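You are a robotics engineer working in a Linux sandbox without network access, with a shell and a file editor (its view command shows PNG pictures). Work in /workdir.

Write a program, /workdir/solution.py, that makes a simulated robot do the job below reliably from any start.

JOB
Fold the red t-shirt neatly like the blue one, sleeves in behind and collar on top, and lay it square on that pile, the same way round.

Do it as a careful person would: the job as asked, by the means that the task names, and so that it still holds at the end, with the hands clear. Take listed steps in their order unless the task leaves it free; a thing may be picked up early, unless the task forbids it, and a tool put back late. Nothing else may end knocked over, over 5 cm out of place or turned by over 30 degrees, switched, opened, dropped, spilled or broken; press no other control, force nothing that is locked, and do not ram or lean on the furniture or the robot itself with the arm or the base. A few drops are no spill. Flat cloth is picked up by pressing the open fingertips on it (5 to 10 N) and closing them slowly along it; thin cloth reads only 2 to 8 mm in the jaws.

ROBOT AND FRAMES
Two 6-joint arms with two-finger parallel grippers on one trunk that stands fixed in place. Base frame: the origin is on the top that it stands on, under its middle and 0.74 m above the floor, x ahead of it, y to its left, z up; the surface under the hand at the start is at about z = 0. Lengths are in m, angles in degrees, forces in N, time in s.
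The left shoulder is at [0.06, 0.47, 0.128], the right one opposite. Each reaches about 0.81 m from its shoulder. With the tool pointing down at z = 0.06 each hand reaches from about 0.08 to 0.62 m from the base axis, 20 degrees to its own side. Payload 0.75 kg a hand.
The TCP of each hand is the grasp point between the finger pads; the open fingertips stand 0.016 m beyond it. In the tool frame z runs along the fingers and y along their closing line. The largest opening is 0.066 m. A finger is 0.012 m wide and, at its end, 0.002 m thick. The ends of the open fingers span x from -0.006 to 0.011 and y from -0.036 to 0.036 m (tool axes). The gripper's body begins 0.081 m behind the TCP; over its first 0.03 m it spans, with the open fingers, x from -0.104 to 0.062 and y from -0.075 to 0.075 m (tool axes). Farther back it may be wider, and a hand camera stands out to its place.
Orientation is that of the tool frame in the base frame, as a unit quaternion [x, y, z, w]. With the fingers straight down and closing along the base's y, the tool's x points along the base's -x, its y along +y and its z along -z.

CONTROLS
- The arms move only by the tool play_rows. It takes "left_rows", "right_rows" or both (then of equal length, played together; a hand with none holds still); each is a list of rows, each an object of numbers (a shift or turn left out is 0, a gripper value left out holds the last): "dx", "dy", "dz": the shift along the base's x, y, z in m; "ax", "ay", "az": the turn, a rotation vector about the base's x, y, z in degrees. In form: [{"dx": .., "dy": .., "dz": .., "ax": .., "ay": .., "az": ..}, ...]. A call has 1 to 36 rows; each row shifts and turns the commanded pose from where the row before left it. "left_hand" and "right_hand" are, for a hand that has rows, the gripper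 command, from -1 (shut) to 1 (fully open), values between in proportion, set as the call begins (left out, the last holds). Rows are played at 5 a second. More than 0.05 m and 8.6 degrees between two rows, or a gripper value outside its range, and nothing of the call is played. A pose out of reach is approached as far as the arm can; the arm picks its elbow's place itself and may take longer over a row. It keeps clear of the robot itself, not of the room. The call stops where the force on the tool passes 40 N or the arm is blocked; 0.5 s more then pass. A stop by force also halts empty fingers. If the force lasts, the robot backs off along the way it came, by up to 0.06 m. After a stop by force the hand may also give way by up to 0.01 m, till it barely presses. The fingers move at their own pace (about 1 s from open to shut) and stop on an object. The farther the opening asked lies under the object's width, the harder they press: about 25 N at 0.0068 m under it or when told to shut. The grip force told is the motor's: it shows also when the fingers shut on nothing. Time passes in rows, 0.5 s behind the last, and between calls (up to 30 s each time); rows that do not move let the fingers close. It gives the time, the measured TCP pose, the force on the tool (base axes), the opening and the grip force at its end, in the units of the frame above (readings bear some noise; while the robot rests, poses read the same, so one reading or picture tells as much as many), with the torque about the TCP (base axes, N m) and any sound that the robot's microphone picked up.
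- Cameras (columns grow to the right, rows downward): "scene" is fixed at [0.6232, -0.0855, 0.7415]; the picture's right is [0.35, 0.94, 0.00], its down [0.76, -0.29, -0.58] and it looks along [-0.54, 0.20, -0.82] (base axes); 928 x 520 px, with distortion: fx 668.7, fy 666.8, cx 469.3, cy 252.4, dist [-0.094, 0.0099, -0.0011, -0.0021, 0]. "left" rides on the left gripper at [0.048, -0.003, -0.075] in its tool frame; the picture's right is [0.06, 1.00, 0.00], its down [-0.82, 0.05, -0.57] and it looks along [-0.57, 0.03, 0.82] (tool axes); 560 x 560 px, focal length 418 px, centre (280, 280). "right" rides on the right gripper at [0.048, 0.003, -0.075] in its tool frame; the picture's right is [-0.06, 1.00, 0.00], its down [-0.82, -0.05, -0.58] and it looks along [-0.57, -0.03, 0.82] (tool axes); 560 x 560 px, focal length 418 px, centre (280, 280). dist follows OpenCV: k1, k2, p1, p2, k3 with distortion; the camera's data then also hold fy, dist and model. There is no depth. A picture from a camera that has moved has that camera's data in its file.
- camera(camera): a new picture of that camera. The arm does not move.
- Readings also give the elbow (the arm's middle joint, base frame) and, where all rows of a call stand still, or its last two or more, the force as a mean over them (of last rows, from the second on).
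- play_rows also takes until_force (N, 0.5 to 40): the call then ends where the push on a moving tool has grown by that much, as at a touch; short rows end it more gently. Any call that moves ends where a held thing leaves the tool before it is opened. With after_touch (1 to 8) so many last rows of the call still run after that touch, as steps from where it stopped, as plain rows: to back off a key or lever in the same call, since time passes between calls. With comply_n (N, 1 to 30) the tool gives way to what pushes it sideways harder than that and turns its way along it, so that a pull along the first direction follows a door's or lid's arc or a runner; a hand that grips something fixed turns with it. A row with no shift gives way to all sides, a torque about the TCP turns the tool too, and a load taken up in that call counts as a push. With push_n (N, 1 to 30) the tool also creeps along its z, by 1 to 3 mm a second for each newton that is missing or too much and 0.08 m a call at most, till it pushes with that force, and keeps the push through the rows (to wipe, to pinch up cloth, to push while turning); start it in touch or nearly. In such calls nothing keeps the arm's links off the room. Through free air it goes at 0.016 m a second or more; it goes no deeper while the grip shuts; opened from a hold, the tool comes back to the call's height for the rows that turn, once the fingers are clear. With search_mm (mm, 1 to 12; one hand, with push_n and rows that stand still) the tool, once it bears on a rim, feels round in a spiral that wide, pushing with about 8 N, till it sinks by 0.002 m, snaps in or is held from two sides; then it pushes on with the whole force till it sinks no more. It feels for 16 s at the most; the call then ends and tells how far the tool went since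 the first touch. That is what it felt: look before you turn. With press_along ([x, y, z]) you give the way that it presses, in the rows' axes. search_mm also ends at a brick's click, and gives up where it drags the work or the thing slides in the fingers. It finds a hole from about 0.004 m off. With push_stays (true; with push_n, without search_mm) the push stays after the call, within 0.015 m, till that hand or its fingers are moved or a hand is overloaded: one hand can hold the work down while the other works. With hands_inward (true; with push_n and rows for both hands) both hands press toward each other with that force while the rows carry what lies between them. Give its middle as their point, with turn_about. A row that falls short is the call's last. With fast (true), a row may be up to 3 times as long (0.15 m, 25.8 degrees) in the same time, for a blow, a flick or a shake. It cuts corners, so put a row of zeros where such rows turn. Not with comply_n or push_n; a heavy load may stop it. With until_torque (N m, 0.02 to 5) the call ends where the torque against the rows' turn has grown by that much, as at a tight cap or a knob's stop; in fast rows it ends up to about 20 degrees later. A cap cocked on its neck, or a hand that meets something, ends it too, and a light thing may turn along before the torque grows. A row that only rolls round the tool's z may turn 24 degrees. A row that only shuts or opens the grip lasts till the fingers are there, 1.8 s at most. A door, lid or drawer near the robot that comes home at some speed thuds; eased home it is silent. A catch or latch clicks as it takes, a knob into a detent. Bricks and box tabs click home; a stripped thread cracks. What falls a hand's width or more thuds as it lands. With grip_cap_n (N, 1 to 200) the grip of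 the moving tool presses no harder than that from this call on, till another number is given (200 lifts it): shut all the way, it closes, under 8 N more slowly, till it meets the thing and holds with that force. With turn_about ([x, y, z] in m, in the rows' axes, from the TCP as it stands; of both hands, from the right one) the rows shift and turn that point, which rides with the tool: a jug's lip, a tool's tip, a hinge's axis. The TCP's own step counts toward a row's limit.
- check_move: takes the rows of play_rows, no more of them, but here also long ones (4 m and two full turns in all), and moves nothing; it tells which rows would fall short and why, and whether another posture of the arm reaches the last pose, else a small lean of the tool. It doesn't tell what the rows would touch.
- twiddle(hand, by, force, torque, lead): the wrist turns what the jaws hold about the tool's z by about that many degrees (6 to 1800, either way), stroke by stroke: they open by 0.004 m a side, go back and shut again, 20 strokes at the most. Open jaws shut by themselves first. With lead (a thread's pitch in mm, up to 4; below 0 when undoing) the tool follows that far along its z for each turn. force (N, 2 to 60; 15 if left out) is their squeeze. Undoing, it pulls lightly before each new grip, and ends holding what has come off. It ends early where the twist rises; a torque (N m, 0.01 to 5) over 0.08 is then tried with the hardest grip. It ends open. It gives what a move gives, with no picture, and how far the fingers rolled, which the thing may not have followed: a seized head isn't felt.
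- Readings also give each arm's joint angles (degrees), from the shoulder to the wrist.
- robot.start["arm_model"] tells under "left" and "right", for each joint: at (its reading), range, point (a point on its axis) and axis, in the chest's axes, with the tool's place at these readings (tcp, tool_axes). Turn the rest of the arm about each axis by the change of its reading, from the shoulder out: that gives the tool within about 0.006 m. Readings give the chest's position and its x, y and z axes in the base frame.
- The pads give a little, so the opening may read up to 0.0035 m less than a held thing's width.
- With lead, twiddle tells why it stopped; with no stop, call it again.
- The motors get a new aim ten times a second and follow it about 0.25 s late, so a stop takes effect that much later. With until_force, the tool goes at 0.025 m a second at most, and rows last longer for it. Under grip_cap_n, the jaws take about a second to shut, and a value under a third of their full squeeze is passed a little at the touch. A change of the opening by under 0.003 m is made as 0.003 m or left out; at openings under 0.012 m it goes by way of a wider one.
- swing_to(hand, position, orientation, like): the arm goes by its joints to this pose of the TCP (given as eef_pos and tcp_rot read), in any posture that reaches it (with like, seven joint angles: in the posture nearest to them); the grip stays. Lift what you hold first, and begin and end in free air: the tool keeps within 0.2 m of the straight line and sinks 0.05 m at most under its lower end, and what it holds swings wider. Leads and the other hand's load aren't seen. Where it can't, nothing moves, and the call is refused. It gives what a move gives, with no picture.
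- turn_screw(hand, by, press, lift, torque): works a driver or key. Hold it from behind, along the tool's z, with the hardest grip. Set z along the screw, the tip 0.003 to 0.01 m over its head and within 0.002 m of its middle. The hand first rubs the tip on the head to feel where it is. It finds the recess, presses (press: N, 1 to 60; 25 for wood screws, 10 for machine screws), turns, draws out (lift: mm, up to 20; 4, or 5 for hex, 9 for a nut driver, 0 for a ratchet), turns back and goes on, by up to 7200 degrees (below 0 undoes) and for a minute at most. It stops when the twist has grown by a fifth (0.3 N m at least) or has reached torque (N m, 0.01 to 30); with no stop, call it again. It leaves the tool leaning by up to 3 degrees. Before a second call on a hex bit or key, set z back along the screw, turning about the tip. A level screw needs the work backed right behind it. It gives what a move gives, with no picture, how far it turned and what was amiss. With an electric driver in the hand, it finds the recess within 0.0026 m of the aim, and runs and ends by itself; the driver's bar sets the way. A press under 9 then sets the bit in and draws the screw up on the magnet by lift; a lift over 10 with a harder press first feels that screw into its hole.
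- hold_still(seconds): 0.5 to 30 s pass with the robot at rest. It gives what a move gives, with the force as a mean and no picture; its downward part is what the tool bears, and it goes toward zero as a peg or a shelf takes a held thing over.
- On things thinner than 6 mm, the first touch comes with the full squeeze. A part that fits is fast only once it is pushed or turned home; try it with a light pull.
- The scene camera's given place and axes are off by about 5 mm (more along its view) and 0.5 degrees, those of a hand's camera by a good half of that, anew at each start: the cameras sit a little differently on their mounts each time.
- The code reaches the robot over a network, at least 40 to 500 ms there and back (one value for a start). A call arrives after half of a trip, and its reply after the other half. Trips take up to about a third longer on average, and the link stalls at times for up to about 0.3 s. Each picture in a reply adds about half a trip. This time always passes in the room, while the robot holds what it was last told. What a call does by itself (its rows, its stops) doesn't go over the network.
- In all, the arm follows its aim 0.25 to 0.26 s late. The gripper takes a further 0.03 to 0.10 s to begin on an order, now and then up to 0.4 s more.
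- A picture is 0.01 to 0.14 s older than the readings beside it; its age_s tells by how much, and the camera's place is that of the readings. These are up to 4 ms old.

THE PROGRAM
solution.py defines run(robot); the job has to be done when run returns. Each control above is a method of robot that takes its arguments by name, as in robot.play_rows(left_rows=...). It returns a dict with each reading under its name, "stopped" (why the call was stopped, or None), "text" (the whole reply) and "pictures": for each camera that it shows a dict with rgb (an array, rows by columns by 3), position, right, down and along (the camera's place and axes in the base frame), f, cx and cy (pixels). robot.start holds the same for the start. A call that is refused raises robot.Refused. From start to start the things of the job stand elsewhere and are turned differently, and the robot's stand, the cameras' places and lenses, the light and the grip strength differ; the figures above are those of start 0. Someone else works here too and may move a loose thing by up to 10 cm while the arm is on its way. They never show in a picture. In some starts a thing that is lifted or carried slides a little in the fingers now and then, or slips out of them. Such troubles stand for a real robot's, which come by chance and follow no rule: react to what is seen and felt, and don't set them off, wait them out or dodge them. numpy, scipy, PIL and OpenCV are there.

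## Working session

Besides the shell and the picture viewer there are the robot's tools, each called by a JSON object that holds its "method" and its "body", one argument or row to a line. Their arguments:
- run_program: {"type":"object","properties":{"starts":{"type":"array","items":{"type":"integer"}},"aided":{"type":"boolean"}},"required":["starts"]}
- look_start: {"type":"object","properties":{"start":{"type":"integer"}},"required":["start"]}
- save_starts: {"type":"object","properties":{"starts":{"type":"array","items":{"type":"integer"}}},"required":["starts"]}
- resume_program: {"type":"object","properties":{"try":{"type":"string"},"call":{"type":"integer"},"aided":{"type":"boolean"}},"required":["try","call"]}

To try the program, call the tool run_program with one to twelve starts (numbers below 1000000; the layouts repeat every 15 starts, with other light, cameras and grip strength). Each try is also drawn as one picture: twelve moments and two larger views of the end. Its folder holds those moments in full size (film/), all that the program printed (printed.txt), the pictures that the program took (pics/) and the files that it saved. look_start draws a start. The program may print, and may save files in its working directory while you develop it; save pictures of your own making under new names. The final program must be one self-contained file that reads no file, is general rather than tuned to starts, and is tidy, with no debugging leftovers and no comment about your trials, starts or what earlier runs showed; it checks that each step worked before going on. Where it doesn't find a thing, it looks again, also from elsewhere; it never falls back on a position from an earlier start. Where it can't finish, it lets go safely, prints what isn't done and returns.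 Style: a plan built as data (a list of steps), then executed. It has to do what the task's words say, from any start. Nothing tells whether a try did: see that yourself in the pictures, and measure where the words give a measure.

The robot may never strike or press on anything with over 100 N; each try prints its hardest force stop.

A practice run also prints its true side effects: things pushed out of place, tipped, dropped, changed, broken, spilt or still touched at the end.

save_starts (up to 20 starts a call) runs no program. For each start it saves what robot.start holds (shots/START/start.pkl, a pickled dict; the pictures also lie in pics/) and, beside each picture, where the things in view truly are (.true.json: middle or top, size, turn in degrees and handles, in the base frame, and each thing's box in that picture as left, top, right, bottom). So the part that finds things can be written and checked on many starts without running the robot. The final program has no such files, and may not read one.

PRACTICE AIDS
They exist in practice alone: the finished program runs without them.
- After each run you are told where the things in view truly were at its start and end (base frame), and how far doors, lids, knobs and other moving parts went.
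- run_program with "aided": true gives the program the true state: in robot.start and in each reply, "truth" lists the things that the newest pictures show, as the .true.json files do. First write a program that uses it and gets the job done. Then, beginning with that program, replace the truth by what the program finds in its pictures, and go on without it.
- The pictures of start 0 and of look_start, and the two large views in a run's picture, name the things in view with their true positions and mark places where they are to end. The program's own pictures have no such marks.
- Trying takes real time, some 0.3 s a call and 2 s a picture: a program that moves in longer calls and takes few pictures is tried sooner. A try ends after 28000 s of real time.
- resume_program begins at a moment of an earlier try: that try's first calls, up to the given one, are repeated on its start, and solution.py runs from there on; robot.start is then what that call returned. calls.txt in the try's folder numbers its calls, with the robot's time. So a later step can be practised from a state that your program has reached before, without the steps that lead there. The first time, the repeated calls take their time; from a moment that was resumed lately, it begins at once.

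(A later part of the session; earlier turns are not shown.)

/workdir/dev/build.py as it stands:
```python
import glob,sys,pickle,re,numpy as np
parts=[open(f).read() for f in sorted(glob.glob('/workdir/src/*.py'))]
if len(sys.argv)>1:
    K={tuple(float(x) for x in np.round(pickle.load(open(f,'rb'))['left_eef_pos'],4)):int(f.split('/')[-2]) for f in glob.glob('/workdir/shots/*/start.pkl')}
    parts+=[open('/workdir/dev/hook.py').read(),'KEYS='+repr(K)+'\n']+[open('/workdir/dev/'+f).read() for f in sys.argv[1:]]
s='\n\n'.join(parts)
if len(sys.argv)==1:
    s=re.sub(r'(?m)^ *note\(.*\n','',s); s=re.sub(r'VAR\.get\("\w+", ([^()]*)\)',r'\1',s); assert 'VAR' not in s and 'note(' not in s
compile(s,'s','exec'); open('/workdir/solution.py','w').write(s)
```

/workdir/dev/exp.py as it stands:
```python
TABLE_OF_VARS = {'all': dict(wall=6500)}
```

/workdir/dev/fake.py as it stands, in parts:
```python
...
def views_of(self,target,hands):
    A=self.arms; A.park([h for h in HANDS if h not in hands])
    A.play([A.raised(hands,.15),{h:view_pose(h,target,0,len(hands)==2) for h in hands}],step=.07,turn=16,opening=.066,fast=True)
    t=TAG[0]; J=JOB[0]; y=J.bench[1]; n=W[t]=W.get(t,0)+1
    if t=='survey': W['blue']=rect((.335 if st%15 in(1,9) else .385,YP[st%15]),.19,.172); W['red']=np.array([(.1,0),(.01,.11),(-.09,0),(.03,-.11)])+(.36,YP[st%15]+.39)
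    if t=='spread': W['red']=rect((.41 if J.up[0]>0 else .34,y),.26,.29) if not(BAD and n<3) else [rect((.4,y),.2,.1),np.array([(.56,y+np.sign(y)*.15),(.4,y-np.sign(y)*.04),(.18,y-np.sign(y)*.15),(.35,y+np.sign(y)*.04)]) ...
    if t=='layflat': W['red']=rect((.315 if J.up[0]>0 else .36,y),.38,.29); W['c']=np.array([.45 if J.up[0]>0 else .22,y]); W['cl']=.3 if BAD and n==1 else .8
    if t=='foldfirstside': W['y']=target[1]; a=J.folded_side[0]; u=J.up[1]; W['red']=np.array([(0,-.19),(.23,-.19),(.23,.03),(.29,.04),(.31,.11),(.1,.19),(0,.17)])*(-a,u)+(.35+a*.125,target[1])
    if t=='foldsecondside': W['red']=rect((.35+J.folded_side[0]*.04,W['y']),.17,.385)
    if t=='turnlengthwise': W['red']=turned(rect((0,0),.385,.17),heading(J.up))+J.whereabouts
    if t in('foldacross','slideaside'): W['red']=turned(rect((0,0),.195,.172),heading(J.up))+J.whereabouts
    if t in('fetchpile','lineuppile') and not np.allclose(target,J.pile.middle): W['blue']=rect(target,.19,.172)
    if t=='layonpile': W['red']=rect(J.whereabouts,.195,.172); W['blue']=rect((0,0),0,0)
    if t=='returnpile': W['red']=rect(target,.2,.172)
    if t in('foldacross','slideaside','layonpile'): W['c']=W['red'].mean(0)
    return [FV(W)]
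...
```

```bash
cd /workdir && grep -E "start |lineuppile (pile|SETBACK)|fetchpile pile" /tmp/fake/log.txt | sed -n 1,14p | cut -c1-110; grep -E "returnpile (home|SETBACK)" /tmp/fake/log.txt | sed -n 1,7p; mv src src_now && cp -r src_v11 src && python3 dev/build.py exp.py && sed 's/view_pose(h,target,0,len/view_pose(h,target,len/' dev/fake.py > /tmp/fake_old.py && python3 /tmp/fake_old.py 15 16 18 19 21 24 26 29 3b 2>&1 | cut -c1-50 | sort | uniq -c; grep SETBACK /tmp/fake/log.txt | cut -d' ' -f2- | sort | uniq -c; rm -r src && mv src_now src && python3 dev/build.py && cmp solution.py final_v3.py && echo same
```

```text
[0] start start 15 {'wall': 6500}
[3] lineuppile pile ([ 0.385 -0.384] [1. 0.] 0.200 0.182)
[3] lineuppile pile ([ 0.305 -0.362] [1. 0.] 0.200 0.182)
[3] fetchpile pile ([ 0.295 -0.1  ] [1. 0.] 0.200 0.182)
[5] end start 16 {'wall': 6500}
[8] lineuppile pile ([ 0.335 -0.534] [1. 0.] 0.200 0.182)
[9] lineuppile pile ([ 0.303 -0.308] [1. 0.] 0.200 0.182)
[9] fetchpile pile ([ 0.295 -0.1  ] [1. 0.] 0.200 0.182)
[10] end start 18 {'wall': 6500}
[13] lineuppile pile ([ 0.385 -0.584] [1. 0.] 0.200 0.182)
[14] lineuppile pile ([ 0.299 -0.316] [1. 0.] 0.200 0.182)
[14] fetchpile pile ([ 0.295 -0.108] [1. 0.] 0.200 0.182)
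[15] end start 19 {'wall': 6500}
[18] lineuppile pile ([ 0.385 -0.434] [1. 0.] 0.200 0.182)
[5] returnpile home [0.007 0.284] 0.000
[5] returnpile SETBACK the pile is not in its place 
[5] returnpile home [0.007 0.218] 0.000
[5] returnpile SETBACK the pile is not in its place 
[5] returnpile home [0.007 0.12 ] 0.000
[5] returnpile SETBACK the pile is not in its place 
[5] returnpile home [0.001 0.   ] 0.000
      1   !! layonpile [  0.012   0.555  85.321 139.964] {
      7   !! layonpile [ 0.011  0.569 55.848 82.525] {'lef
      6   !! layonpile [ 0.011  0.573 57.251 82.401] {'lef
      1   !! layonpile [ 0.011  0.574 60.425 82.525] {'lef
      1   !! layonpile [ 0.011  0.575 58.919 82.401] {'lef
      1   !! layonpile [ 0.011  0.577 60.677 79.833] {'lef
      1   !! layonpile [ 0.011  0.578 64.498 77.402] {'lef
      1   !! layonpile [ 0.012  0.442 41.543 12.838] {'lef
      1 start 15
      1 start 16
      1 start 18
      1 start 19
      1 start 21
      1 start 24
      1 start 26
      1 start 29
      1 start 3b
      1 layflat SETBACK the front of the collar does not show 
      2 lineuppile SETBACK the pile would run into the shirt 
     24 returnpile SETBACK the pile is not in its place 
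      2 spread SETBACK the hem does not lie straight 
same
```

{"method": "run_program", "body": {
  "starts": [151,153,154,155,156,157,158,159,160,161,162,165]
}}

```text
start 151: the program ran to its end; ended at 403 s after 223 calls; force stops 0; side effects: none; picture: runs/032_start151/film.png
truly, at the start (base frame, m): red merino t-shirt middle [0.355, -0.129, 0.023], its own corners (two of the hem, then the upper outer ends) [[0.27, -0.161, 0.002], [0.347, -0.209, 0.015], [0.422, -0.209, 0.011], [0.306, -0.033, 0.001]], the middle of its top edge [0.466, -0.148, 0.015], 24% lying open; folded blue t-shirt middle [0.335, -0.534, 0.03], turned -89.0 degrees; red heddle shaft middle [0.407, 0.258, 0.047], turned -90.0 degrees; blue heddle shaft middle [0.372, 0.258, 0.047], turned -90.0 degrees; green heddle shaft middle [0.442, 0.258, 0.047], turned -90.0 degrees; white raddle middle [0.337, 0.258, 0.047], turned -90.0 degrees; black reed middle [0.477, 0.258, 0.047], turned -90.0 degrees; folded yellow t-shirt middle [0.341, -0.528, 0.01], turned -91.0 degrees; yellow heddle shaft middle [0.302, 0.258, 0.047], turned -90.0 degrees; purple warp beam middle [0.239, 0.258, 0.016], turned -90.0 degrees; bare cloth beam middle [0.175, 0.258, 0.016], turned -90.0 degrees
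truly, at the end (base frame, m): red merino t-shirt middle [0.334, -0.534, 0.052], its own corners (two of the hem, then the upper outer ends) [[0.417, -0.504, 0.047], [0.413, -0.557, 0.05], [0.316, -0.559, 0.045], [0.378, -0.524, 0.045]], the middle of its top edge [0.431, -0.535, 0.047], 30% lying open; white raddle middle [0.337, 0.258, 0.047], turned -90.0 degrees; yellow heddle shaft middle [0.302, 0.258, 0.047], turned -90.0 degrees; blue heddle shaft middle [0.372, 0.258, 0.047], turned -90.0 degrees; red heddle shaft middle [0.407, 0.258, 0.047], turned -90.0 degrees; green heddle shaft middle [0.442, 0.258, 0.047], turned -90.0 degrees; purple warp beam middle [0.239, 0.258, 0.016], turned -90.0 degrees; black reed middle [0.477, 0.258, 0.047], turned -90.0 degrees; bare cloth beam middle [0.175, 0.258, 0.016], turned -90.0 degrees; folded blue t-shirt middle [0.339, -0.534, 0.03], turned -91.0 degrees; folded yellow t-shirt middle [0.34, -0.529, 0.01], turned -90.0 degrees
truly, parts that move: mailer left lid wing turns from 90 (shut) to 0 (open) degrees: 0 at the start, 0 to 0 on the way, 0 at the end; mailer left back ear turns from 90 (shut) to 0 (open) degrees: 0 at the start, 0 to 0 on the way, 0 at the end; mailer left side turns from 90 (shut) to 0 (open) degrees: 0 at the start, 0 to 0 on the way, 0 at the end; mailer lid flap turns from 90 (shut) to 0 (open) degrees: 0 at the start, 0 to 0 on the way, 0 at the end; mailer lid turns from 90 (shut) to 0 (open) degrees: -0 at the start, -0 to -0 on the way, -0 at the end

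start 153: the program ran to its end; ended at 414 s after 242 calls; force stops 0; side effects: none; picture: runs/032_start153/film.png
truly, at the start (base frame, m): red merino t-shirt middle [0.357, -0.228, 0.023], its own corners (two of the hem, then the upper outer ends) [[0.269, -0.251, 0.002], [0.341, -0.307, 0.015], [0.415, -0.315, 0.011], [0.319, -0.128, 0.001]], the middle of its top edge [0.465, -0.259, 0.015], 24% lying open; folded blue t-shirt middle [0.385, -0.584, 0.03], turned -89.0 degrees; folded yellow t-shirt middle [0.391, -0.578, 0.01], turned -91.0 degrees; white raddle middle [0.387, 0.208, 0.047], turned -90.0 degrees; blue heddle shaft middle [0.422, 0.208, 0.047], turned -90.0 degrees; yellow heddle shaft middle [0.352, 0.208, 0.047], turned -90.0 degrees; red heddle shaft middle [0.457, 0.208, 0.047], turned -90.0 degrees; green heddle shaft middle [0.492, 0.208, 0.047], turned -90.0 degrees; black reed middle [0.527, 0.208, 0.047], turned -90.0 degrees; purple warp beam middle [0.289, 0.208, 0.016], turned -90.0 degrees; bare cloth beam middle [0.225, 0.208, 0.016], turned -90.0 degrees
truly, at the end (base frame, m): red merino t-shirt middle [0.395, -0.585, 0.053], its own corners (two of the hem, then the upper outer ends) [[0.455, -0.552, 0.046], [0.474, -0.594, 0.052], [0.401, -0.592, 0.046], [0.435, -0.627, 0.061]], the middle of its top edge [0.495, -0.587, 0.049], 27% lying open; yellow heddle shaft middle [0.352, 0.208, 0.047], turned -90.0 degrees; white raddle middle [0.387, 0.208, 0.047], turned -90.0 degrees; blue heddle shaft middle [0.422, 0.208, 0.047], turned -90.0 degrees; red heddle shaft middle [0.457, 0.208, 0.047], turned -90.0 degrees; purple warp beam middle [0.289, 0.208, 0.016], turned -90.0 degrees;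 green heddle shaft middle [0.492, 0.208, 0.047], turned -90.0 degrees; bare cloth beam middle [0.225, 0.208, 0.016], turned -90.0 degrees; black reed middle [0.527, 0.208, 0.047], turned -90.0 degrees; folded blue t-shirt middle [0.397, -0.584, 0.03], turned -90.0 degrees; folded yellow t-shirt middle [0.395, -0.582, 0.01], turned -90.0 degrees
truly, parts that move: mailer left lid wing turns from 90 (shut) to 0 (open) degrees: 0 at the start, 0 to 0 on the way, 0 at the end; mailer left back ear turns from 90 (shut) to 0 (open) degrees: 0 at the start, 0 to 0 on the way, 0 at the end; mailer left side turns from 90 (shut) to 0 (open) degrees: 0 at the start, 0 to 0 on the way, 0 at the end; mailer lid flap turns from 90 (shut) to 0 (open) degrees: 0 at the start, 0 to 0 on the way, 0 at the end; mailer lid turns from 90 (shut) to 0 (open) degrees: -0 at the start, -0 to -0 on the way, -0 at the end

start 154: the program ran to its end; ended at 401 s after 233 calls; force stops 0; side effects: none; picture: runs/032_start154/film.png
truly, at the start (base frame, m): red merino t-shirt middle [0.413, -0.039, 0.023], its own corners (two of the hem, then the upper outer ends) [[0.322, -0.027, 0.002], [0.368, -0.106, 0.015], [0.435, -0.141, 0.011], [0.414, 0.069, 0.001]], the middle of its top edge [0.502, -0.107, 0.015], 24% lying open; yellow heddle shaft middle [0.353, 0.358, 0.047], turned -90.0 degrees; folded blue t-shirt middle [0.385, -0.434, 0.03], turned -89.0 degrees; white raddle middle [0.388, 0.358, 0.047], turned -90.0 degrees; blue heddle shaft middle [0.423, 0.358, 0.047], turned -90.0 degrees; folded yellow t-shirt middle [0.391, -0.429, 0.01], turned -91.0 degrees; purple warp beam middle [0.289, 0.358, 0.016], turned -90.0 degrees; red heddle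 shaft middle [0.458, 0.358, 0.047], turned -90.0 degrees; green heddle shaft middle [0.493, 0.358, 0.047], turned -90.0 degrees; bare cloth beam middle [0.225, 0.358, 0.016], turned -90.0 degrees; black reed middle [0.528, 0.358, 0.047], turned -90.0 degrees
truly, at the end (base frame, m): red merino t-shirt middle [0.386, -0.425, 0.053], its own corners (two of the hem, then the upper outer ends) [[0.466, -0.405, 0.047], [0.455, -0.45, 0.054], [0.428, -0.389, 0.05], [0.415, -0.468, 0.06]], the middle of its top edge [0.482, -0.429, 0.042], 26% lying open; yellow heddle shaft middle [0.353, 0.358, 0.047], turned -90.0 degrees; white raddle middle [0.388, 0.358, 0.047], turned -90.0 degrees; blue heddle shaft middle [0.423, 0.358, 0.047], turned -90.0 degrees; folded blue t-shirt middle [0.384, -0.43, 0.03], turned -92.0 degrees; red heddle shaft middle [0.458, 0.358, 0.047], turned -90.0 degrees; purple warp beam middle [0.289, 0.358, 0.016], turned -90.0 degrees; green heddle shaft middle [0.493, 0.358, 0.047], turned -90.0 degrees; folded yellow t-shirt middle [0.382, -0.428, 0.01], turned -92.0 degrees; bare cloth beam middle [0.225, 0.358, 0.016], turned -90.0 degrees; black reed middle [0.528, 0.358, 0.047], turned -90.0 degrees
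truly, parts that move: mailer left lid wing turns from 90 (shut) to 0 (open) degrees: 0 at the start, 0 to 0 on the way, 0 at the end; mailer left back ear turns from 90 (shut) to 0 (open) degrees: 0 at the start, 0 to 0 on the way, 0 at the end; mailer lid flap turns from 90 (shut) to 0 (open) degrees: 0 at the start, 0 to 0 on the way, 0 at the end; mailer left side turns from 90 (shut) to 0 (open) degrees: 0 at the start, 0 to 0 on the way, 0 at the end; mailer lid turns from 90 (shut) to 0 (open) degrees: -0 at the start, -0 to -0 on the way, -0 at the end

start 155: the program ran to its end; ended at 734 s after 364 calls; force stops 0; side effects: none; picture: runs/032_start155/film.png
truly, at the start (base frame, m): red merino t-shirt middle [0.342, -0.239, 0.023], its own corners (two of the hem, then the upper outer ends) [[0.253, -0.26, 0.002], [0.324, -0.318, 0.015], [0.398, -0.327, 0.011], [0.306, -0.138, 0.001]], the middle of its top edge [0.45, -0.272, 0.015], 24% lying open; folded blue t-shirt middle [0.385, -0.584, 0.03], turned -89.0 degrees; white raddle middle [0.387, 0.208, 0.047], turned -90.0 degrees; blue heddle shaft middle [0.422, 0.208, 0.047], turned -90.0 degrees; yellow heddle shaft middle [0.352, 0.208, 0.047], turned -90.0 degrees; red heddle shaft middle [0.457, 0.208, 0.047], turned -90.0 degrees; folded yellow t-shirt middle [0.391, -0.578, 0.01], turned -91.0 degrees; green heddle shaft middle [0.492, 0.208, 0.047], turned -90.0 degrees; black reed middle [0.527, 0.208, 0.047], turned -90.0 degrees; purple warp beam middle [0.289, 0.208, 0.016], turned -90.0 degrees; bare cloth beam middle [0.225, 0.208, 0.016], turned -90.0 degrees
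truly, at the end (base frame, m): red merino t-shirt middle [0.382, -0.584, 0.053], its own corners (two of the hem, then the upper outer ends) [[0.454, -0.575, 0.05], [0.454, -0.639, 0.054], [0.359, -0.604, 0.046], [0.423, -0.613, 0.059]], the middle of its top edge [0.474, -0.588, 0.045], 29% lying open; yellow heddle shaft middle [0.352, 0.208, 0.047], turned -90.0 degrees; white raddle middle [0.387, 0.208, 0.047], turned -90.0 degrees; blue heddle shaft middle [0.422, 0.208, 0.047], turned -90.0 degrees; red heddle shaft middle [0.457, 0.208, 0.047], turned -90.0 degrees; purple warp beam middle [0.289, 0.208, 0.016], turned -90.0 degrees; bare cloth beam middle [0.225, 0.208, 0.016], turned -90.0 degrees; green heddle shaft middle [0.492, 0.208, 0.047], turned -90.0 degrees; black reed middle [0.527, 0.208, 0.047], turned -90.0 degrees; folded blue t-shirt middle [0.38, -0.584, 0.03], turned -93.0 degrees; folded yellow t-shirt middle [0.38, -0.579, 0.01], turned -92.0 degrees
truly, parts that move: mailer left lid wing turns from 90 (shut) to 0 (open) degrees: 0 at the start, 0 to 0 on the way, 0 at the end; mailer left back ear turns from 90 (shut) to 0 (open) degrees: 0 at the start, 0 to 0 on the way, 0 at the end; mailer left side turns from 90 (shut) to 0 (open) degrees: 0 at the start, 0 to 0 on the way, 0 at the end; mailer lid flap turns from 90 (shut) to 0 (open) degrees: 0 at the start, 0 to 0 on the way, 0 at the end; mailer lid turns from 90 (shut) to 0 (open) degrees: -0 at the start, -0 to -0 on the way, -0 at the end; mailer back wall turns from 90 (shut) to 0 (open) degrees: -0 at the start, -0 to -0 on the way, -0 at the end

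start 156: the program ran to its end; ended at 374 s after 206 calls; force stops 0; side effects: none; picture: runs/032_start156/film.png
truly, at the start (base frame, m): red merino t-shirt middle [0.381, 0.16, 0.023], its own corners (two of the hem, then the upper outer ends) [[0.296, 0.126, 0.002], [0.375, 0.079, 0.015], [0.45, 0.082, 0.011], [0.33, 0.254, 0.001]], the middle of its top edge [0.492, 0.144, 0.015], 24% lying open; folded blue t-shirt middle [0.385, -0.284, 0.03], turned -89.0 degrees; folded yellow t-shirt middle [0.391, -0.279, 0.01], turned -91.0 degrees; yellow heddle shaft middle [0.353, 0.508, 0.047], turned -90.0 degrees; white raddle middle [0.388, 0.508, 0.047], turned -90.0 degrees; purple warp beam middle [0.289, 0.508, 0.016], turned -90.0 degrees; blue heddle shaft middle [0.423, 0.508, 0.047], turned -90.0 degrees; bare cloth beam middle [0.225, 0.508, 0.016], turned -90.0 degrees; red heddle shaft middle [0.458, 0.508, 0.047], turned -90.0 degrees; green heddle shaft middle [0.493, 0.508, 0.047], turned -90.0 degrees
truly, at the end (base frame, m): red merino t-shirt middle [0.39, -0.284, 0.052], its own corners (two of the hem, then the upper outer ends) [[0.46, -0.259, 0.051], [0.464, -0.33, 0.049], [0.422, -0.242, 0.063], [0.437, -0.279, 0.046]], the middle of its top edge [0.491, -0.288, 0.041], 29% lying open; folded blue t-shirt middle [0.392, -0.286, 0.03], turned -91.0 degrees; folded yellow t-shirt middle [0.39, -0.282, 0.01], turned -92.0 degrees; yellow heddle shaft middle [0.353, 0.508, 0.047], turned -90.0 degrees; white raddle middle [0.388, 0.508, 0.047], turned -90.0 degrees; purple spool middle [0.24, -0.465, 0.011], turned -90.0 degrees; blue heddle shaft middle [0.423, 0.508, 0.047], turned -90.0 degrees; red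 heddle shaft middle [0.458, 0.508, 0.047], turned -90.0 degrees; purple warp beam middle [0.289, 0.508, 0.016], turned -90.0 degrees; green heddle shaft middle [0.493, 0.508, 0.047], turned -90.0 degrees; bare cloth beam middle [0.225, 0.508, 0.016], turned -90.0 degrees; blue spool middle [0.24, -0.54, 0.011], turned -90.0 degrees; black reed middle [0.528, 0.508, 0.047], turned -90.0 degrees
truly, parts that move: mailer left lid wing turns from 90 (shut) to 0 (open) degrees: 0 at the start, 0 to 0 on the way, 0 at the end; mailer left back ear turns from 90 (shut) to 0 (open) degrees: 0 at the start, 0 to 0 on the way, 0 at the end; mailer lid flap turns from 90 (shut) to 0 (open) degrees: 0 at the start, 0 to 0 on the way, 0 at the end; mailer left side turns from 90 (shut) to 0 (open) degrees: 0 at the start, 0 to 0 on the way, 0 at the end; mailer left front ear turns from 90 (shut) to 0 (open) degrees: -0 at the start, -0 to -0 on the way, -0 at the end; mailer lid turns from 90 (shut) to 0 (open) degrees: -0 at the start, -0 to -0 on the way, -0 at the end; mailer back wall turns from 90 (shut) to 0 (open) degrees: -0 at the start, -0 to -0 on the way, -0 at the end

start 157: the program ran to its end; ended at 411 s after 224 calls; force stops 0; side effects: none; picture: runs/032_start157/film.png
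truly, at the start (base frame, m): red merino t-shirt middle [0.387, -0.257, 0.023], its own corners (two of the hem, then the upper outer ends) [[0.296, -0.259, 0.002], [0.354, -0.33, 0.015], [0.425, -0.354, 0.011], [0.373, -0.15, 0.001]], the middle of its top edge [0.486, -0.311, 0.015], 24% lying open; folded blue t-shirt middle [0.385, -0.584, 0.03], turned -89.0 degrees; folded yellow t-shirt middle [0.391, -0.578, 0.01], turned -91.0 degrees; white raddle middle [0.387, 0.208, 0.047], turned -90.0 degrees; blue heddle shaft middle [0.422, 0.208, 0.047], turned -90.0 degrees; yellow heddle shaft middle [0.352, 0.208, 0.047], turned -90.0 degrees; red heddle shaft middle [0.457, 0.208, 0.047], turned -90.0 degrees; green heddle shaft middle [0.492, 0.208, 0.047], turned -90.0 degrees; black reed middle [0.527, 0.208, 0.047], turned -90.0 degrees; purple warp beam middle [0.289, 0.208, 0.016], turned -90.0 degrees; bare cloth beam middle [0.225, 0.208, 0.016], turned -90.0 degrees
truly, at the end (base frame, m): red merino t-shirt middle [0.393, -0.582, 0.052], its own corners (two of the hem, then the upper outer ends) [[0.479, -0.547, 0.045], [0.469, -0.595, 0.05], [0.423, -0.563, 0.054], [0.414, -0.614, 0.056]], the middle of its top edge [0.492, -0.585, 0.044], 28% lying open; yellow heddle shaft middle [0.352, 0.208, 0.047], turned -90.0 degrees; white raddle middle [0.387, 0.208, 0.047], turned -90.0 degrees; blue heddle shaft middle [0.422, 0.208, 0.047], turned -90.0 degrees; red heddle shaft middle [0.457, 0.208, 0.047], turned -90.0 degrees; purple warp beam middle [0.289, 0.208, 0.016], turned -90.0 degrees; green heddle shaft middle [0.492, 0.208, 0.047], turned -90.0 degrees; bare cloth beam middle [0.225, 0.208, 0.016], turned -90.0 degrees; black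 reed middle [0.527, 0.208, 0.047], turned -90.0 degrees; folded blue t-shirt middle [0.39, -0.582, 0.03], turned -90.0 degrees; folded yellow t-shirt middle [0.389, -0.579, 0.01], turned -91.0 degrees
truly, parts that move: mailer left lid wing turns from 90 (shut) to 0 (open) degrees: 0 at the start, 0 to 0 on the way, 0 at the end; mailer left back ear turns from 90 (shut) to 0 (open) degrees: 0 at the start, 0 to 0 on the way, 0 at the end; mailer left side turns from 90 (shut) to 0 (open) degrees: 0 at the start, 0 to 0 on the way, 0 at the end; mailer lid flap turns from 90 (shut) to 0 (open) degrees: 0 at the start, 0 to 0 on the way, 0 at the end; mailer lid turns from 90 (shut) to 0 (open) degrees: -0 at the start, -0 to -0 on the way, -0 at the end

start 158: the program ran to its end; ended at 526 s after 256 calls; force stops 0; side effects: none; picture: runs/032_start158/film.png
truly, at the start (base frame, m): red merino t-shirt middle [0.427, -0.202, 0.023], its own corners (two of the hem, then the upper outer ends) [[0.337, -0.213, 0.002], [0.401, -0.278, 0.015], [0.474, -0.295, 0.011], [0.402, -0.097, 0.001]], the middle of its top edge [0.53, -0.246, 0.015], 24% lying open; white raddle middle [0.388, 0.258, 0.047], turned -90.0 degrees; blue heddle shaft middle [0.423, 0.258, 0.047], turned -90.0 degrees; yellow heddle shaft middle [0.353, 0.258, 0.047], turned -90.0 degrees; red heddle shaft middle [0.458, 0.258, 0.047], turned -90.0 degrees; green heddle shaft middle [0.493, 0.258, 0.047], turned -90.0 degrees; black reed middle [0.528, 0.258, 0.047], turned -90.0 degrees; purple warp beam middle [0.289, 0.258, 0.016], turned -90.0 degrees; bare cloth beam middle [0.225, 0.258, 0.016], turned -90.0 degrees; folded blue t-shirt middle [0.385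, -0.534, 0.03], turned -89.0 degrees; folded yellow t-shirt middle [0.391, -0.529, 0.01], turned -91.0 degrees
truly, at the end (base frame, m): red merino t-shirt middle [0.38, -0.536, 0.052], its own corners (two of the hem, then the upper outer ends) [[0.454, -0.506, 0.047], [0.453, -0.553, 0.049], [0.423, -0.516, 0.052], [0.422, -0.564, 0.063]], the middle of its top edge [0.474, -0.521, 0.042], 28% lying open; yellow heddle shaft middle [0.353, 0.258, 0.047], turned -90.0 degrees; white raddle middle [0.388, 0.258, 0.047], turned -90.0 degrees; blue heddle shaft middle [0.423, 0.258, 0.047], turned -90.0 degrees; red heddle shaft middle [0.458, 0.258, 0.047], turned -90.0 degrees; purple warp beam middle [0.289, 0.258, 0.016], turned -90.0 degrees; green heddle shaft middle [0.493, 0.258, 0.047], turned -90.0 degrees; bare cloth beam middle [0.225, 0.258, 0.016], turned -90.0 degrees; black reed middle [0.528, 0.258, 0.047], turned -90.0 degrees; folded blue t-shirt middle [0.38, -0.536, 0.03], turned -87.0 degrees; folded yellow t-shirt middle [0.389, -0.526, 0.01], turned -90.0 degrees
truly, parts that move: mailer left lid wing turns from 90 (shut) to 0 (open) degrees: 0 at the start, 0 to 0 on the way, 0 at the end; mailer left back ear turns from 90 (shut) to 0 (open) degrees: 0 at the start, 0 to 0 on the way, 0 at the end; mailer lid flap turns from 90 (shut) to 0 (open) degrees: 0 at the start, 0 to 0 on the way, 0 at the end; mailer left side turns from 90 (shut) to 0 (open) degrees: 0 at the start, 0 to 0 on the way, 0 at the end; mailer lid turns from 90 (shut) to 0 (open) degrees: -0 at the start, -0 to -0 on the way, -0 at the end; mailer back wall turns from 90 (shut) to 0 (open) degrees: -0 at the start, -0 to -0 on the way, -0 at the end

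start 159: the program ran to its end; ended at 380 s after 205 calls; force stops 0; side effects: none; picture: runs/032_start159/film.png
truly, at the start (base frame, m): red merino t-shirt middle [0.337, -0.166, 0.023], its own corners (two of the hem, then the upper outer ends) [[0.26, -0.213, 0.002], [0.345, -0.246, 0.015], [0.418, -0.232, 0.011], [0.272, -0.081, 0.001]], the middle of its top edge [0.45, -0.163, 0.015], 24% lying open; red heddle shaft middle [0.407, 0.258, 0.047], turned -90.0 degrees; blue heddle shaft middle [0.372, 0.258, 0.047], turned -90.0 degrees; green heddle shaft middle [0.442, 0.258, 0.047], turned -90.0 degrees; white raddle middle [0.337, 0.258, 0.047], turned -90.0 degrees; black reed middle [0.477, 0.258, 0.047], turned -90.0 degrees; yellow heddle shaft middle [0.302, 0.258, 0.047], turned -90.0 degrees; folded blue t-shirt middle [0.335, -0.534, 0.03], turned -89.0 degrees; purple warp beam middle [0.239, 0.258, 0.016], turned -90.0 degrees; folded yellow t-shirt middle [0.341, -0.528, 0.01], turned -91.0 degrees; bare cloth beam middle [0.175, 0.258, 0.016], turned -90.0 degrees
truly, at the end (base frame, m): red merino t-shirt middle [0.321, -0.538, 0.052], its own corners (two of the hem, then the upper outer ends) [[0.408, -0.507, 0.047], [0.404, -0.575, 0.052], [0.305, -0.552, 0.045], [0.353, -0.565, 0.051]], the middle of its top edge [0.422, -0.542, 0.049], 29% lying open; white raddle middle [0.337, 0.258, 0.047], turned -90.0 degrees; yellow heddle shaft middle [0.302, 0.258, 0.047], turned -90.0 degrees; blue heddle shaft middle [0.372, 0.258, 0.047], turned -90.0 degrees; red heddle shaft middle [0.407, 0.258, 0.047], turned -90.0 degrees; green heddle shaft middle [0.442, 0.258, 0.047], turned -90.0 degrees;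 black reed middle [0.477, 0.258, 0.047], turned -90.0 degrees; purple warp beam middle [0.239, 0.258, 0.016], turned -90.0 degrees; bare cloth beam middle [0.175, 0.258, 0.016], turned -90.0 degrees; folded yellow t-shirt middle [0.334, -0.532, 0.01], turned -91.0 degrees
truly, parts that move: mailer left lid wing turns from 90 (shut) to 0 (open) degrees: 0 at the start, 0 to 0 on the way, 0 at the end; mailer left back ear turns from 90 (shut) to 0 (open) degrees: 0 at the start, 0 to 0 on the way, 0 at the end; mailer left side turns from 90 (shut) to 0 (open) degrees: 0 at the start, 0 to 0 on the way, 0 at the end; mailer lid flap turns from 90 (shut) to 0 (open) degrees: 0 at the start, 0 to 0 on the way, 0 at the end; mailer lid turns from 90 (shut) to 0 (open) degrees: -0 at the start, -0 to -0 on the way, -0 at the end

start 160: the program ran to its end; ended at 445 s after 244 calls; force stops 0; side effects: none; picture: runs/032_start160/film.png
truly, at the start (base frame, m): red merino t-shirt middle [0.402, -0.019, 0.023], its own corners (two of the hem, then the upper outer ends) [[0.316, -0.05, 0.002], [0.393, -0.099, 0.015], [0.468, -0.1, 0.011], [0.354, 0.077, 0.001]], the middle of its top edge [0.512, -0.039, 0.015], 24% lying open; yellow heddle shaft middle [0.353, 0.358, 0.047], turned -90.0 degrees; white raddle middle [0.388, 0.358, 0.047], turned -90.0 degrees; blue heddle shaft middle [0.423, 0.358, 0.047], turned -90.0 degrees; purple warp beam middle [0.289, 0.358, 0.016], turned -90.0 degrees; green heddle shaft middle [0.493, 0.358, 0.047], turned -90.0 degrees; bare cloth beam middle [0.225, 0.358, 0.016], turned -90.0 degrees; black reed middle [0.528, 0.358, 0.047], turned -90.0 degrees; folded blue t-shirt middle [0.385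, -0.434, 0.03], turned -89.0 degrees; folded yellow t-shirt middle [0.391, -0.429, 0.01], turned -91.0 degrees
truly, at the end (base frame, m): red merino t-shirt middle [0.402, -0.428, 0.052], its own corners (two of the hem, then the upper outer ends) [[0.478, -0.408, 0.048], [0.478, -0.458, 0.051], [0.44, -0.393, 0.05], [0.442, -0.468, 0.059]], the middle of its top edge [0.495, -0.42, 0.038], 27% lying open; folded blue t-shirt middle [0.394, -0.43, 0.03], turned -89.0 degrees; purple warp beam middle [0.289, 0.358, 0.016], turned -90.0 degrees; folded yellow t-shirt middle [0.393, -0.427, 0.01], turned -89.0 degrees; bare cloth beam middle [0.225, 0.358, 0.016], turned -90.0 degrees
truly, parts that move: mailer left lid wing turns from 90 (shut) to 0 (open) degrees: 0 at the start, 0 to 0 on the way, 0 at the end; mailer left back ear turns from 90 (shut) to 0 (open) degrees: 0 at the start, 0 to 0 on the way, 0 at the end; mailer left side turns from 90 (shut) to 0 (open) degrees: 0 at the start, 0 to 0 on the way, 0 at the end; mailer lid flap turns from 90 (shut) to 0 (open) degrees: 0 at the start, 0 to 0 on the way, 0 at the end; mailer lid turns from 90 (shut) to 0 (open) degrees: -0 at the start, -0 to -0 on the way, -0 at the end; mailer back wall turns from 90 (shut) to 0 (open) degrees: -0 at the start, -0 to -0 on the way, -0 at the end; mailer left front ear turns from 90 (shut) to 0 (open) degrees: -0 at the start, -0 to -0 on the way, -0 at the end

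start 161: the program ran to its end; ended at 371 s after 213 calls; force stops 0; side effects: none; picture: runs/032_start161/film.png
truly, at the start (base frame, m): red merino t-shirt middle [0.356, 0.22, 0.023], its own corners (two of the hem, then the upper outer ends) [[0.265, 0.213, 0.002], [0.326, 0.145, 0.015], [0.398, 0.124, 0.011], [0.336, 0.325, 0.001]], the middle of its top edge [0.457, 0.171, 0.015], 24% lying open; mailer left lid wing middle [0.339, -0.536, 0.002], turned to 0.0 degrees (shut 90.0, open 0.0); blue spool middle [0.24, -0.44, 0.011], turned -90.0 degrees; mailer left back ear middle [0.252, -0.526, 0.002], turned to 0.0 degrees (shut 90.0, open 0.0); mailer lid flap middle [0.416, -0.64, 0.002], turned to 0.0 degrees (shut 90.0, open 0.0); mailer lid middle [0.337, -0.64, 0.002], turned to -0.0 degrees (shut 90.0, open 0.0); purple spool middle [0.24, -0.365, 0.011], turned -90.0 degrees; leaflet middle [0.589, -0.64, 0.133], turned -90.0 degrees; mailer back wall middle [0.253, -0.64, 0.002], turned to -0.0 degrees (shut 90.0, open 0.0); mailer left side middle [0.163, -0.526, 0.002], turned to 0.0 degrees (shut 90.0, open 0.0); folded blue t-shirt middle [0.385, -0.184, 0.03], turned -89.0 degrees; mailer right lid wing middle [0.339, -0.744, 0.002], turned to 0.0 degrees (shut 90.0, open 0.0); mailer middle [0.163, -0.64, 0.002], turned -90.0 degrees; folded yellow t-shirt middle [0.391, -0.179, 0.01], turned -91.0 degrees; mailer right back ear middle [0.252, -0.754, 0.002], turned to 0.0 degrees (shut 90.0, open 0.0); yellow heddle shaft middle [0.353, 0.608, 0.047], turned -90.0 degrees
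truly, at the end (base frame, m): red merino t-shirt middle [0.386, -0.179, 0.053], its own corners (two of the hem, then the upper outer ends) [[0.454, -0.152, 0.052], [0.464, -0.204, 0.055], [0.428, -0.134, 0.06], [0.427, -0.179, 0.046]], the middle of its top edge [0.481, -0.192, 0.042], 27% lying open; folded blue t-shirt middle [0.39, -0.183, 0.03], turned -91.0 degrees; purple spool middle [0.24, -0.365, 0.011], turned -90.0 degrees; folded yellow t-shirt middle [0.387, -0.182, 0.01], turned -91.0 degrees; blue spool middle [0.24, -0.44, 0.011], turned -90.0 degrees; mailer left lid wing middle [0.339, -0.536, 0.002], turned to 0.0 degrees (shut 90.0, open 0.0); mailer left back ear middle [0.252, -0.526, 0.002], turned to 0.0 degrees (shut 90.0, open 0.0); mailer left side middle [0.163, -0.526, 0.002], turned to 0.0 degrees (shut 90.0, open 0.0)
truly, parts that move: mailer left lid wing turns from 90 (shut) to 0 (open) degrees: 0 at the start, 0 to 0 on the way, 0 at the end; mailer left back ear turns from 90 (shut) to 0 (open) degrees: 0 at the start, 0 to 0 on the way, 0 at the end; mailer lid flap turns from 90 (shut) to 0 (open) degrees: 0 at the start, 0 to 0 on the way, 0 at the end; mailer lid turns from 90 (shut) to 0 (open) degrees: -0 at the start, -0 to -0 on the way, -0 at the end; mailer back wall turns from 90 (shut) to 0 (open) degrees: -0 at the start, -0 to -0 on the way, -0 at the end; mailer left side turns from 90 (shut) to 0 (open) degrees: 0 at the start, 0 to 0 on the way, 0 at the end; mailer right lid wing turns from 90 (shut) to 0 (open) degrees: 0 at the start, 0 to 0 on the way, 0 at the end; mailer right back ear turns from 90 (shut) to 0 (open) degrees: 0 at the start, 0 to 0 on the way, 0 at the end

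start 162: the program ran to its end; ended at 483 s after 255 calls; force stops 0; side effects: none; picture: runs/032_start162/film.png
truly, at the start (base frame, m): red merino t-shirt middle [0.321, 0.032, 0.023], its own corners (two of the hem, then the upper outer ends) [[0.232, 0.015, 0.002], [0.3, -0.046, 0.015], [0.374, -0.058, 0.011], [0.29, 0.135, 0.001]], the middle of its top edge [0.427, -0.006, 0.015], 24% lying open; folded blue t-shirt middle [0.385, -0.384, 0.03], turned -89.0 degrees; yellow heddle shaft middle [0.352, 0.408, 0.047], turned -90.0 degrees; white raddle middle [0.387, 0.408, 0.047], turned -90.0 degrees; folded yellow t-shirt middle [0.391, -0.378, 0.01], turned -91.0 degrees; blue heddle shaft middle [0.422, 0.408, 0.047], turned -90.0 degrees; purple warp beam middle [0.289, 0.408, 0.016], turned -90.0 degrees; red heddle shaft middle [0.457, 0.408, 0.047], turned -90.0 degrees; bare cloth beam middle [0.225, 0.408, 0.016], turned -90.0 degrees; green heddle shaft middle [0.492, 0.408, 0.047], turned -90.0 degrees; black reed middle [0.527, 0.408, 0.047], turned -90.0 degrees
truly, at the end (base frame, m): red merino t-shirt middle [0.392, -0.392, 0.053], its own corners (two of the hem, then the upper outer ends) [[0.459, -0.379, 0.053], [0.439, -0.422, 0.054], [0.44, -0.375, 0.053], [0.422, -0.428, 0.058]], the middle of its top edge [0.487, -0.401, 0.041], 28% lying open; folded blue t-shirt middle [0.388, -0.383, 0.03], turned -92.0 degrees; yellow heddle shaft middle [0.352, 0.408, 0.047], turned -90.0 degrees; white raddle middle [0.387, 0.408, 0.047], turned -90.0 degrees; folded yellow t-shirt middle [0.386, -0.382, 0.01], turned -92.0 degrees; blue heddle shaft middle [0.422, 0.408, 0.047], turned -90.0 degrees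; red heddle shaft middle [0.457, 0.408, 0.047], turned -90.0 degrees; purple warp beam middle [0.289, 0.408, 0.016], turned -90.0 degrees; green heddle shaft middle [0.492, 0.408, 0.047], turned -90.0 degrees; bare cloth beam middle [0.225, 0.408, 0.016], turned -90.0 degrees; black reed middle [0.527, 0.408, 0.047], turned -90.0 degrees; purple spool middle [0.24, -0.565, 0.011], turned -90.0 degrees
truly, parts that move: mailer left lid wing turns from 90 (shut) to 0 (open) degrees: 0 at the start, 0 to 0 on the way, 0 at the end; mailer left back ear turns from 90 (shut) to 0 (open) degrees: 0 at the start, 0 to 0 on the way, 0 at the end; mailer left side turns from 90 (shut) to 0 (open) degrees: 0 at the start, 0 to 0 on the way, 0 at the end; mailer lid flap turns from 90 (shut) to 0 (open) degrees: 0 at the start, 0 to 0 on the way, 0 at the end; mailer lid turns from 90 (shut) to 0 (open) degrees: -0 at the start, -0 to -0 on the way, -0 at the end; mailer left front ear turns from 90 (shut) to 0 (open) degrees: -0 at the start, -0 to -0 on the way, -0 at the end

start 165: the program ran to its end; ended at 395 s after 231 calls; force stops 0; side effects: none; picture: runs/032_start165/film.png
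truly, at the start (base frame, m): red merino t-shirt middle [0.375, 0.013, 0.023], its own corners (two of the hem, then the upper outer ends) [[0.284, 0.019, 0.002], [0.335, -0.057, 0.015], [0.403, -0.088, 0.011], [0.37, 0.12, 0.001]], the middle of its top edge [0.468, -0.05, 0.015], 24% lying open; folded blue t-shirt middle [0.385, -0.384, 0.03], turned -89.0 degrees; folded yellow t-shirt middle [0.391, -0.379, 0.01], turned -91.0 degrees; yellow heddle shaft middle [0.353, 0.408, 0.047], turned -90.0 degrees; blue heddle shaft middle [0.423, 0.408, 0.047], turned -90.0 degrees; black reed middle [0.528, 0.408, 0.047], turned -90.0 degrees
truly, at the end (base frame, m): red merino t-shirt middle [0.375, -0.387, 0.053], its own corners (two of the hem, then the upper outer ends) [[0.459, -0.368, 0.048], [0.451, -0.43, 0.05], [0.33, -0.415, 0.046], [0.406, -0.414, 0.05]], the middle of its top edge [0.478, -0.381, 0.047], 28% lying open; folded blue t-shirt middle [0.387, -0.383, 0.03], turned -91.0 degrees; yellow heddle shaft middle [0.353, 0.408, 0.047], turned -90.0 degrees; white raddle middle [0.388, 0.408, 0.047], turned -90.0 degrees; folded yellow t-shirt middle [0.385, -0.381, 0.01], turned -92.0 degrees; blue heddle shaft middle [0.423, 0.408, 0.047], turned -90.0 degrees; red heddle shaft middle [0.458, 0.408, 0.047], turned -90.0 degrees; green heddle shaft middle [0.493, 0.408, 0.047], turned -90.0 degrees; black reed middle [0.528, 0.408, 0.047], turned -90.0 degrees; purple spool middle [0.24, -0.565, 0.011], turned -90.0 degrees
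truly, parts that move: mailer left lid wing turns from 90 (shut) to 0 (open) degrees: 0 at the start, 0 to 0 on the way, 0 at the end; mailer left back ear turns from 90 (shut) to 0 (open) degrees: 0 at the start, 0 to 0 on the way, 0 at the end; mailer lid flap turns from 90 (shut) to 0 (open) degrees: 0 at the start, 0 to 0 on the way, 0 at the end; mailer left side turns from 90 (shut) to 0 (open) degrees: 0 at the start, 0 to 0 on the way, 0 at the end; mailer lid turns from 90 (shut) to 0 (open) degrees: -0 at the start, -0 to -0 on the way, -0 at the end; mailer back wall turns from 90 (shut) to 0 (open) degrees: -0 at the start, -0 to -0 on the way, -0 at the end; mailer left front ear turns from 90 (shut) to 0 (open) degrees: -0 at the start, -0 to -0 on the way, -0 at the end
```

```bash
cd /workdir; cmp solution.py final_v3.py 2>&1 || cmp solution.py dev/final_v3.py; cd /workdir/dev && for d in ../runs/032_start*; do echo "== $d"; cat $d/printed.txt; done; python3 verify.py 32 "{151:(.339,-.534,-91),153:(.397,-.584,-90),154:(.384,-.43,-92),155:(.38,-.584,-93),156:(.392,-.286,-91),157:(.39,-.582,-90),158:(.38,-.536,-87),159:(.333,-.536,-90),160:(.394,-.43,-89),161:(.39,-.183,-91),162:(.388,-.383,-92),165:(.387,-.383,-91)}"
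```

```text
== ../runs/032_start151
== ../runs/032_start153
== ../runs/032_start154
== ../runs/032_start155
== ../runs/032_start156
== ../runs/032_start157
== ../runs/032_start158
== ../runs/032_start159
== ../runs/032_start160
== ../runs/032_start161
== ../runs/032_start162
== ../runs/032_start165
151 size 196x192 edges(far,near,left,right) [ 0 -4  4  9] turn 0.6 collar   8 (0.56) out 3 fill 0.89 [201, 193]
153 size 194x174 edges(far,near,left,right) [ 2 -7 -1 -5] turn 0.4 collar   2 (0.78) out 2 fill 0.91 [166, 156]
154 size 198x170 edges(far,near,left,right) [ 6 -7 -2 -7] turn 0.8 collar   5 (0.80) out 6 fill 0.90 [204, 206]
155 size 193x189 edges(far,near,left,right) [  4 -10   5   2] turn -0.9 collar   5 (0.77) out 5 fill 0.89 [191, 185]
156 size 200x177 edges(far,near,left,right) [ 5 -3 -8  6] turn 0.2 collar  -4 (0.74) out 1 fill 0.92 [234, 239]
157 size 199x182 edges(far,near,left,right) [ 11 -12   1   1] turn -2.0 collar   5 (0.77) out 4 fill 0.89 [175, 166]
158 size 196x184 edges(far,near,left,right) [ 4 -4  3  1] turn 1.9 collar   9 (0.75) out 5 fill 0.89 [190, 193]
159 size 198x189 edges(far,near,left,right) [-6  5 -1  9] turn -0.5 collar   3 (0.74) out 4 fill 0.90 [217, 209]
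160 size 195x174 edges(far,near,left,right) [ 11 -13   4  -9] turn 2.0 collar   8 (0.62) out 3 fill 0.91 [195, 202]
161 size 200x176 edges(far,near,left,right) [ 1  1  1 -5] turn 1.1 collar  -6 (0.75) out 8 fill 0.87 [272, 279]
162 size 201x182 edges(far,near,left,right) [  9  -5 -11  13] turn -2.2 collar   8 (0.67) out 9 fill 0.86 [219, 218]
165 size 196x193 edges(far,near,left,right) [-2  1 -1 12] turn -1.1 collar  10 (0.75) out 4 fill 0.89 [208, 207]
```

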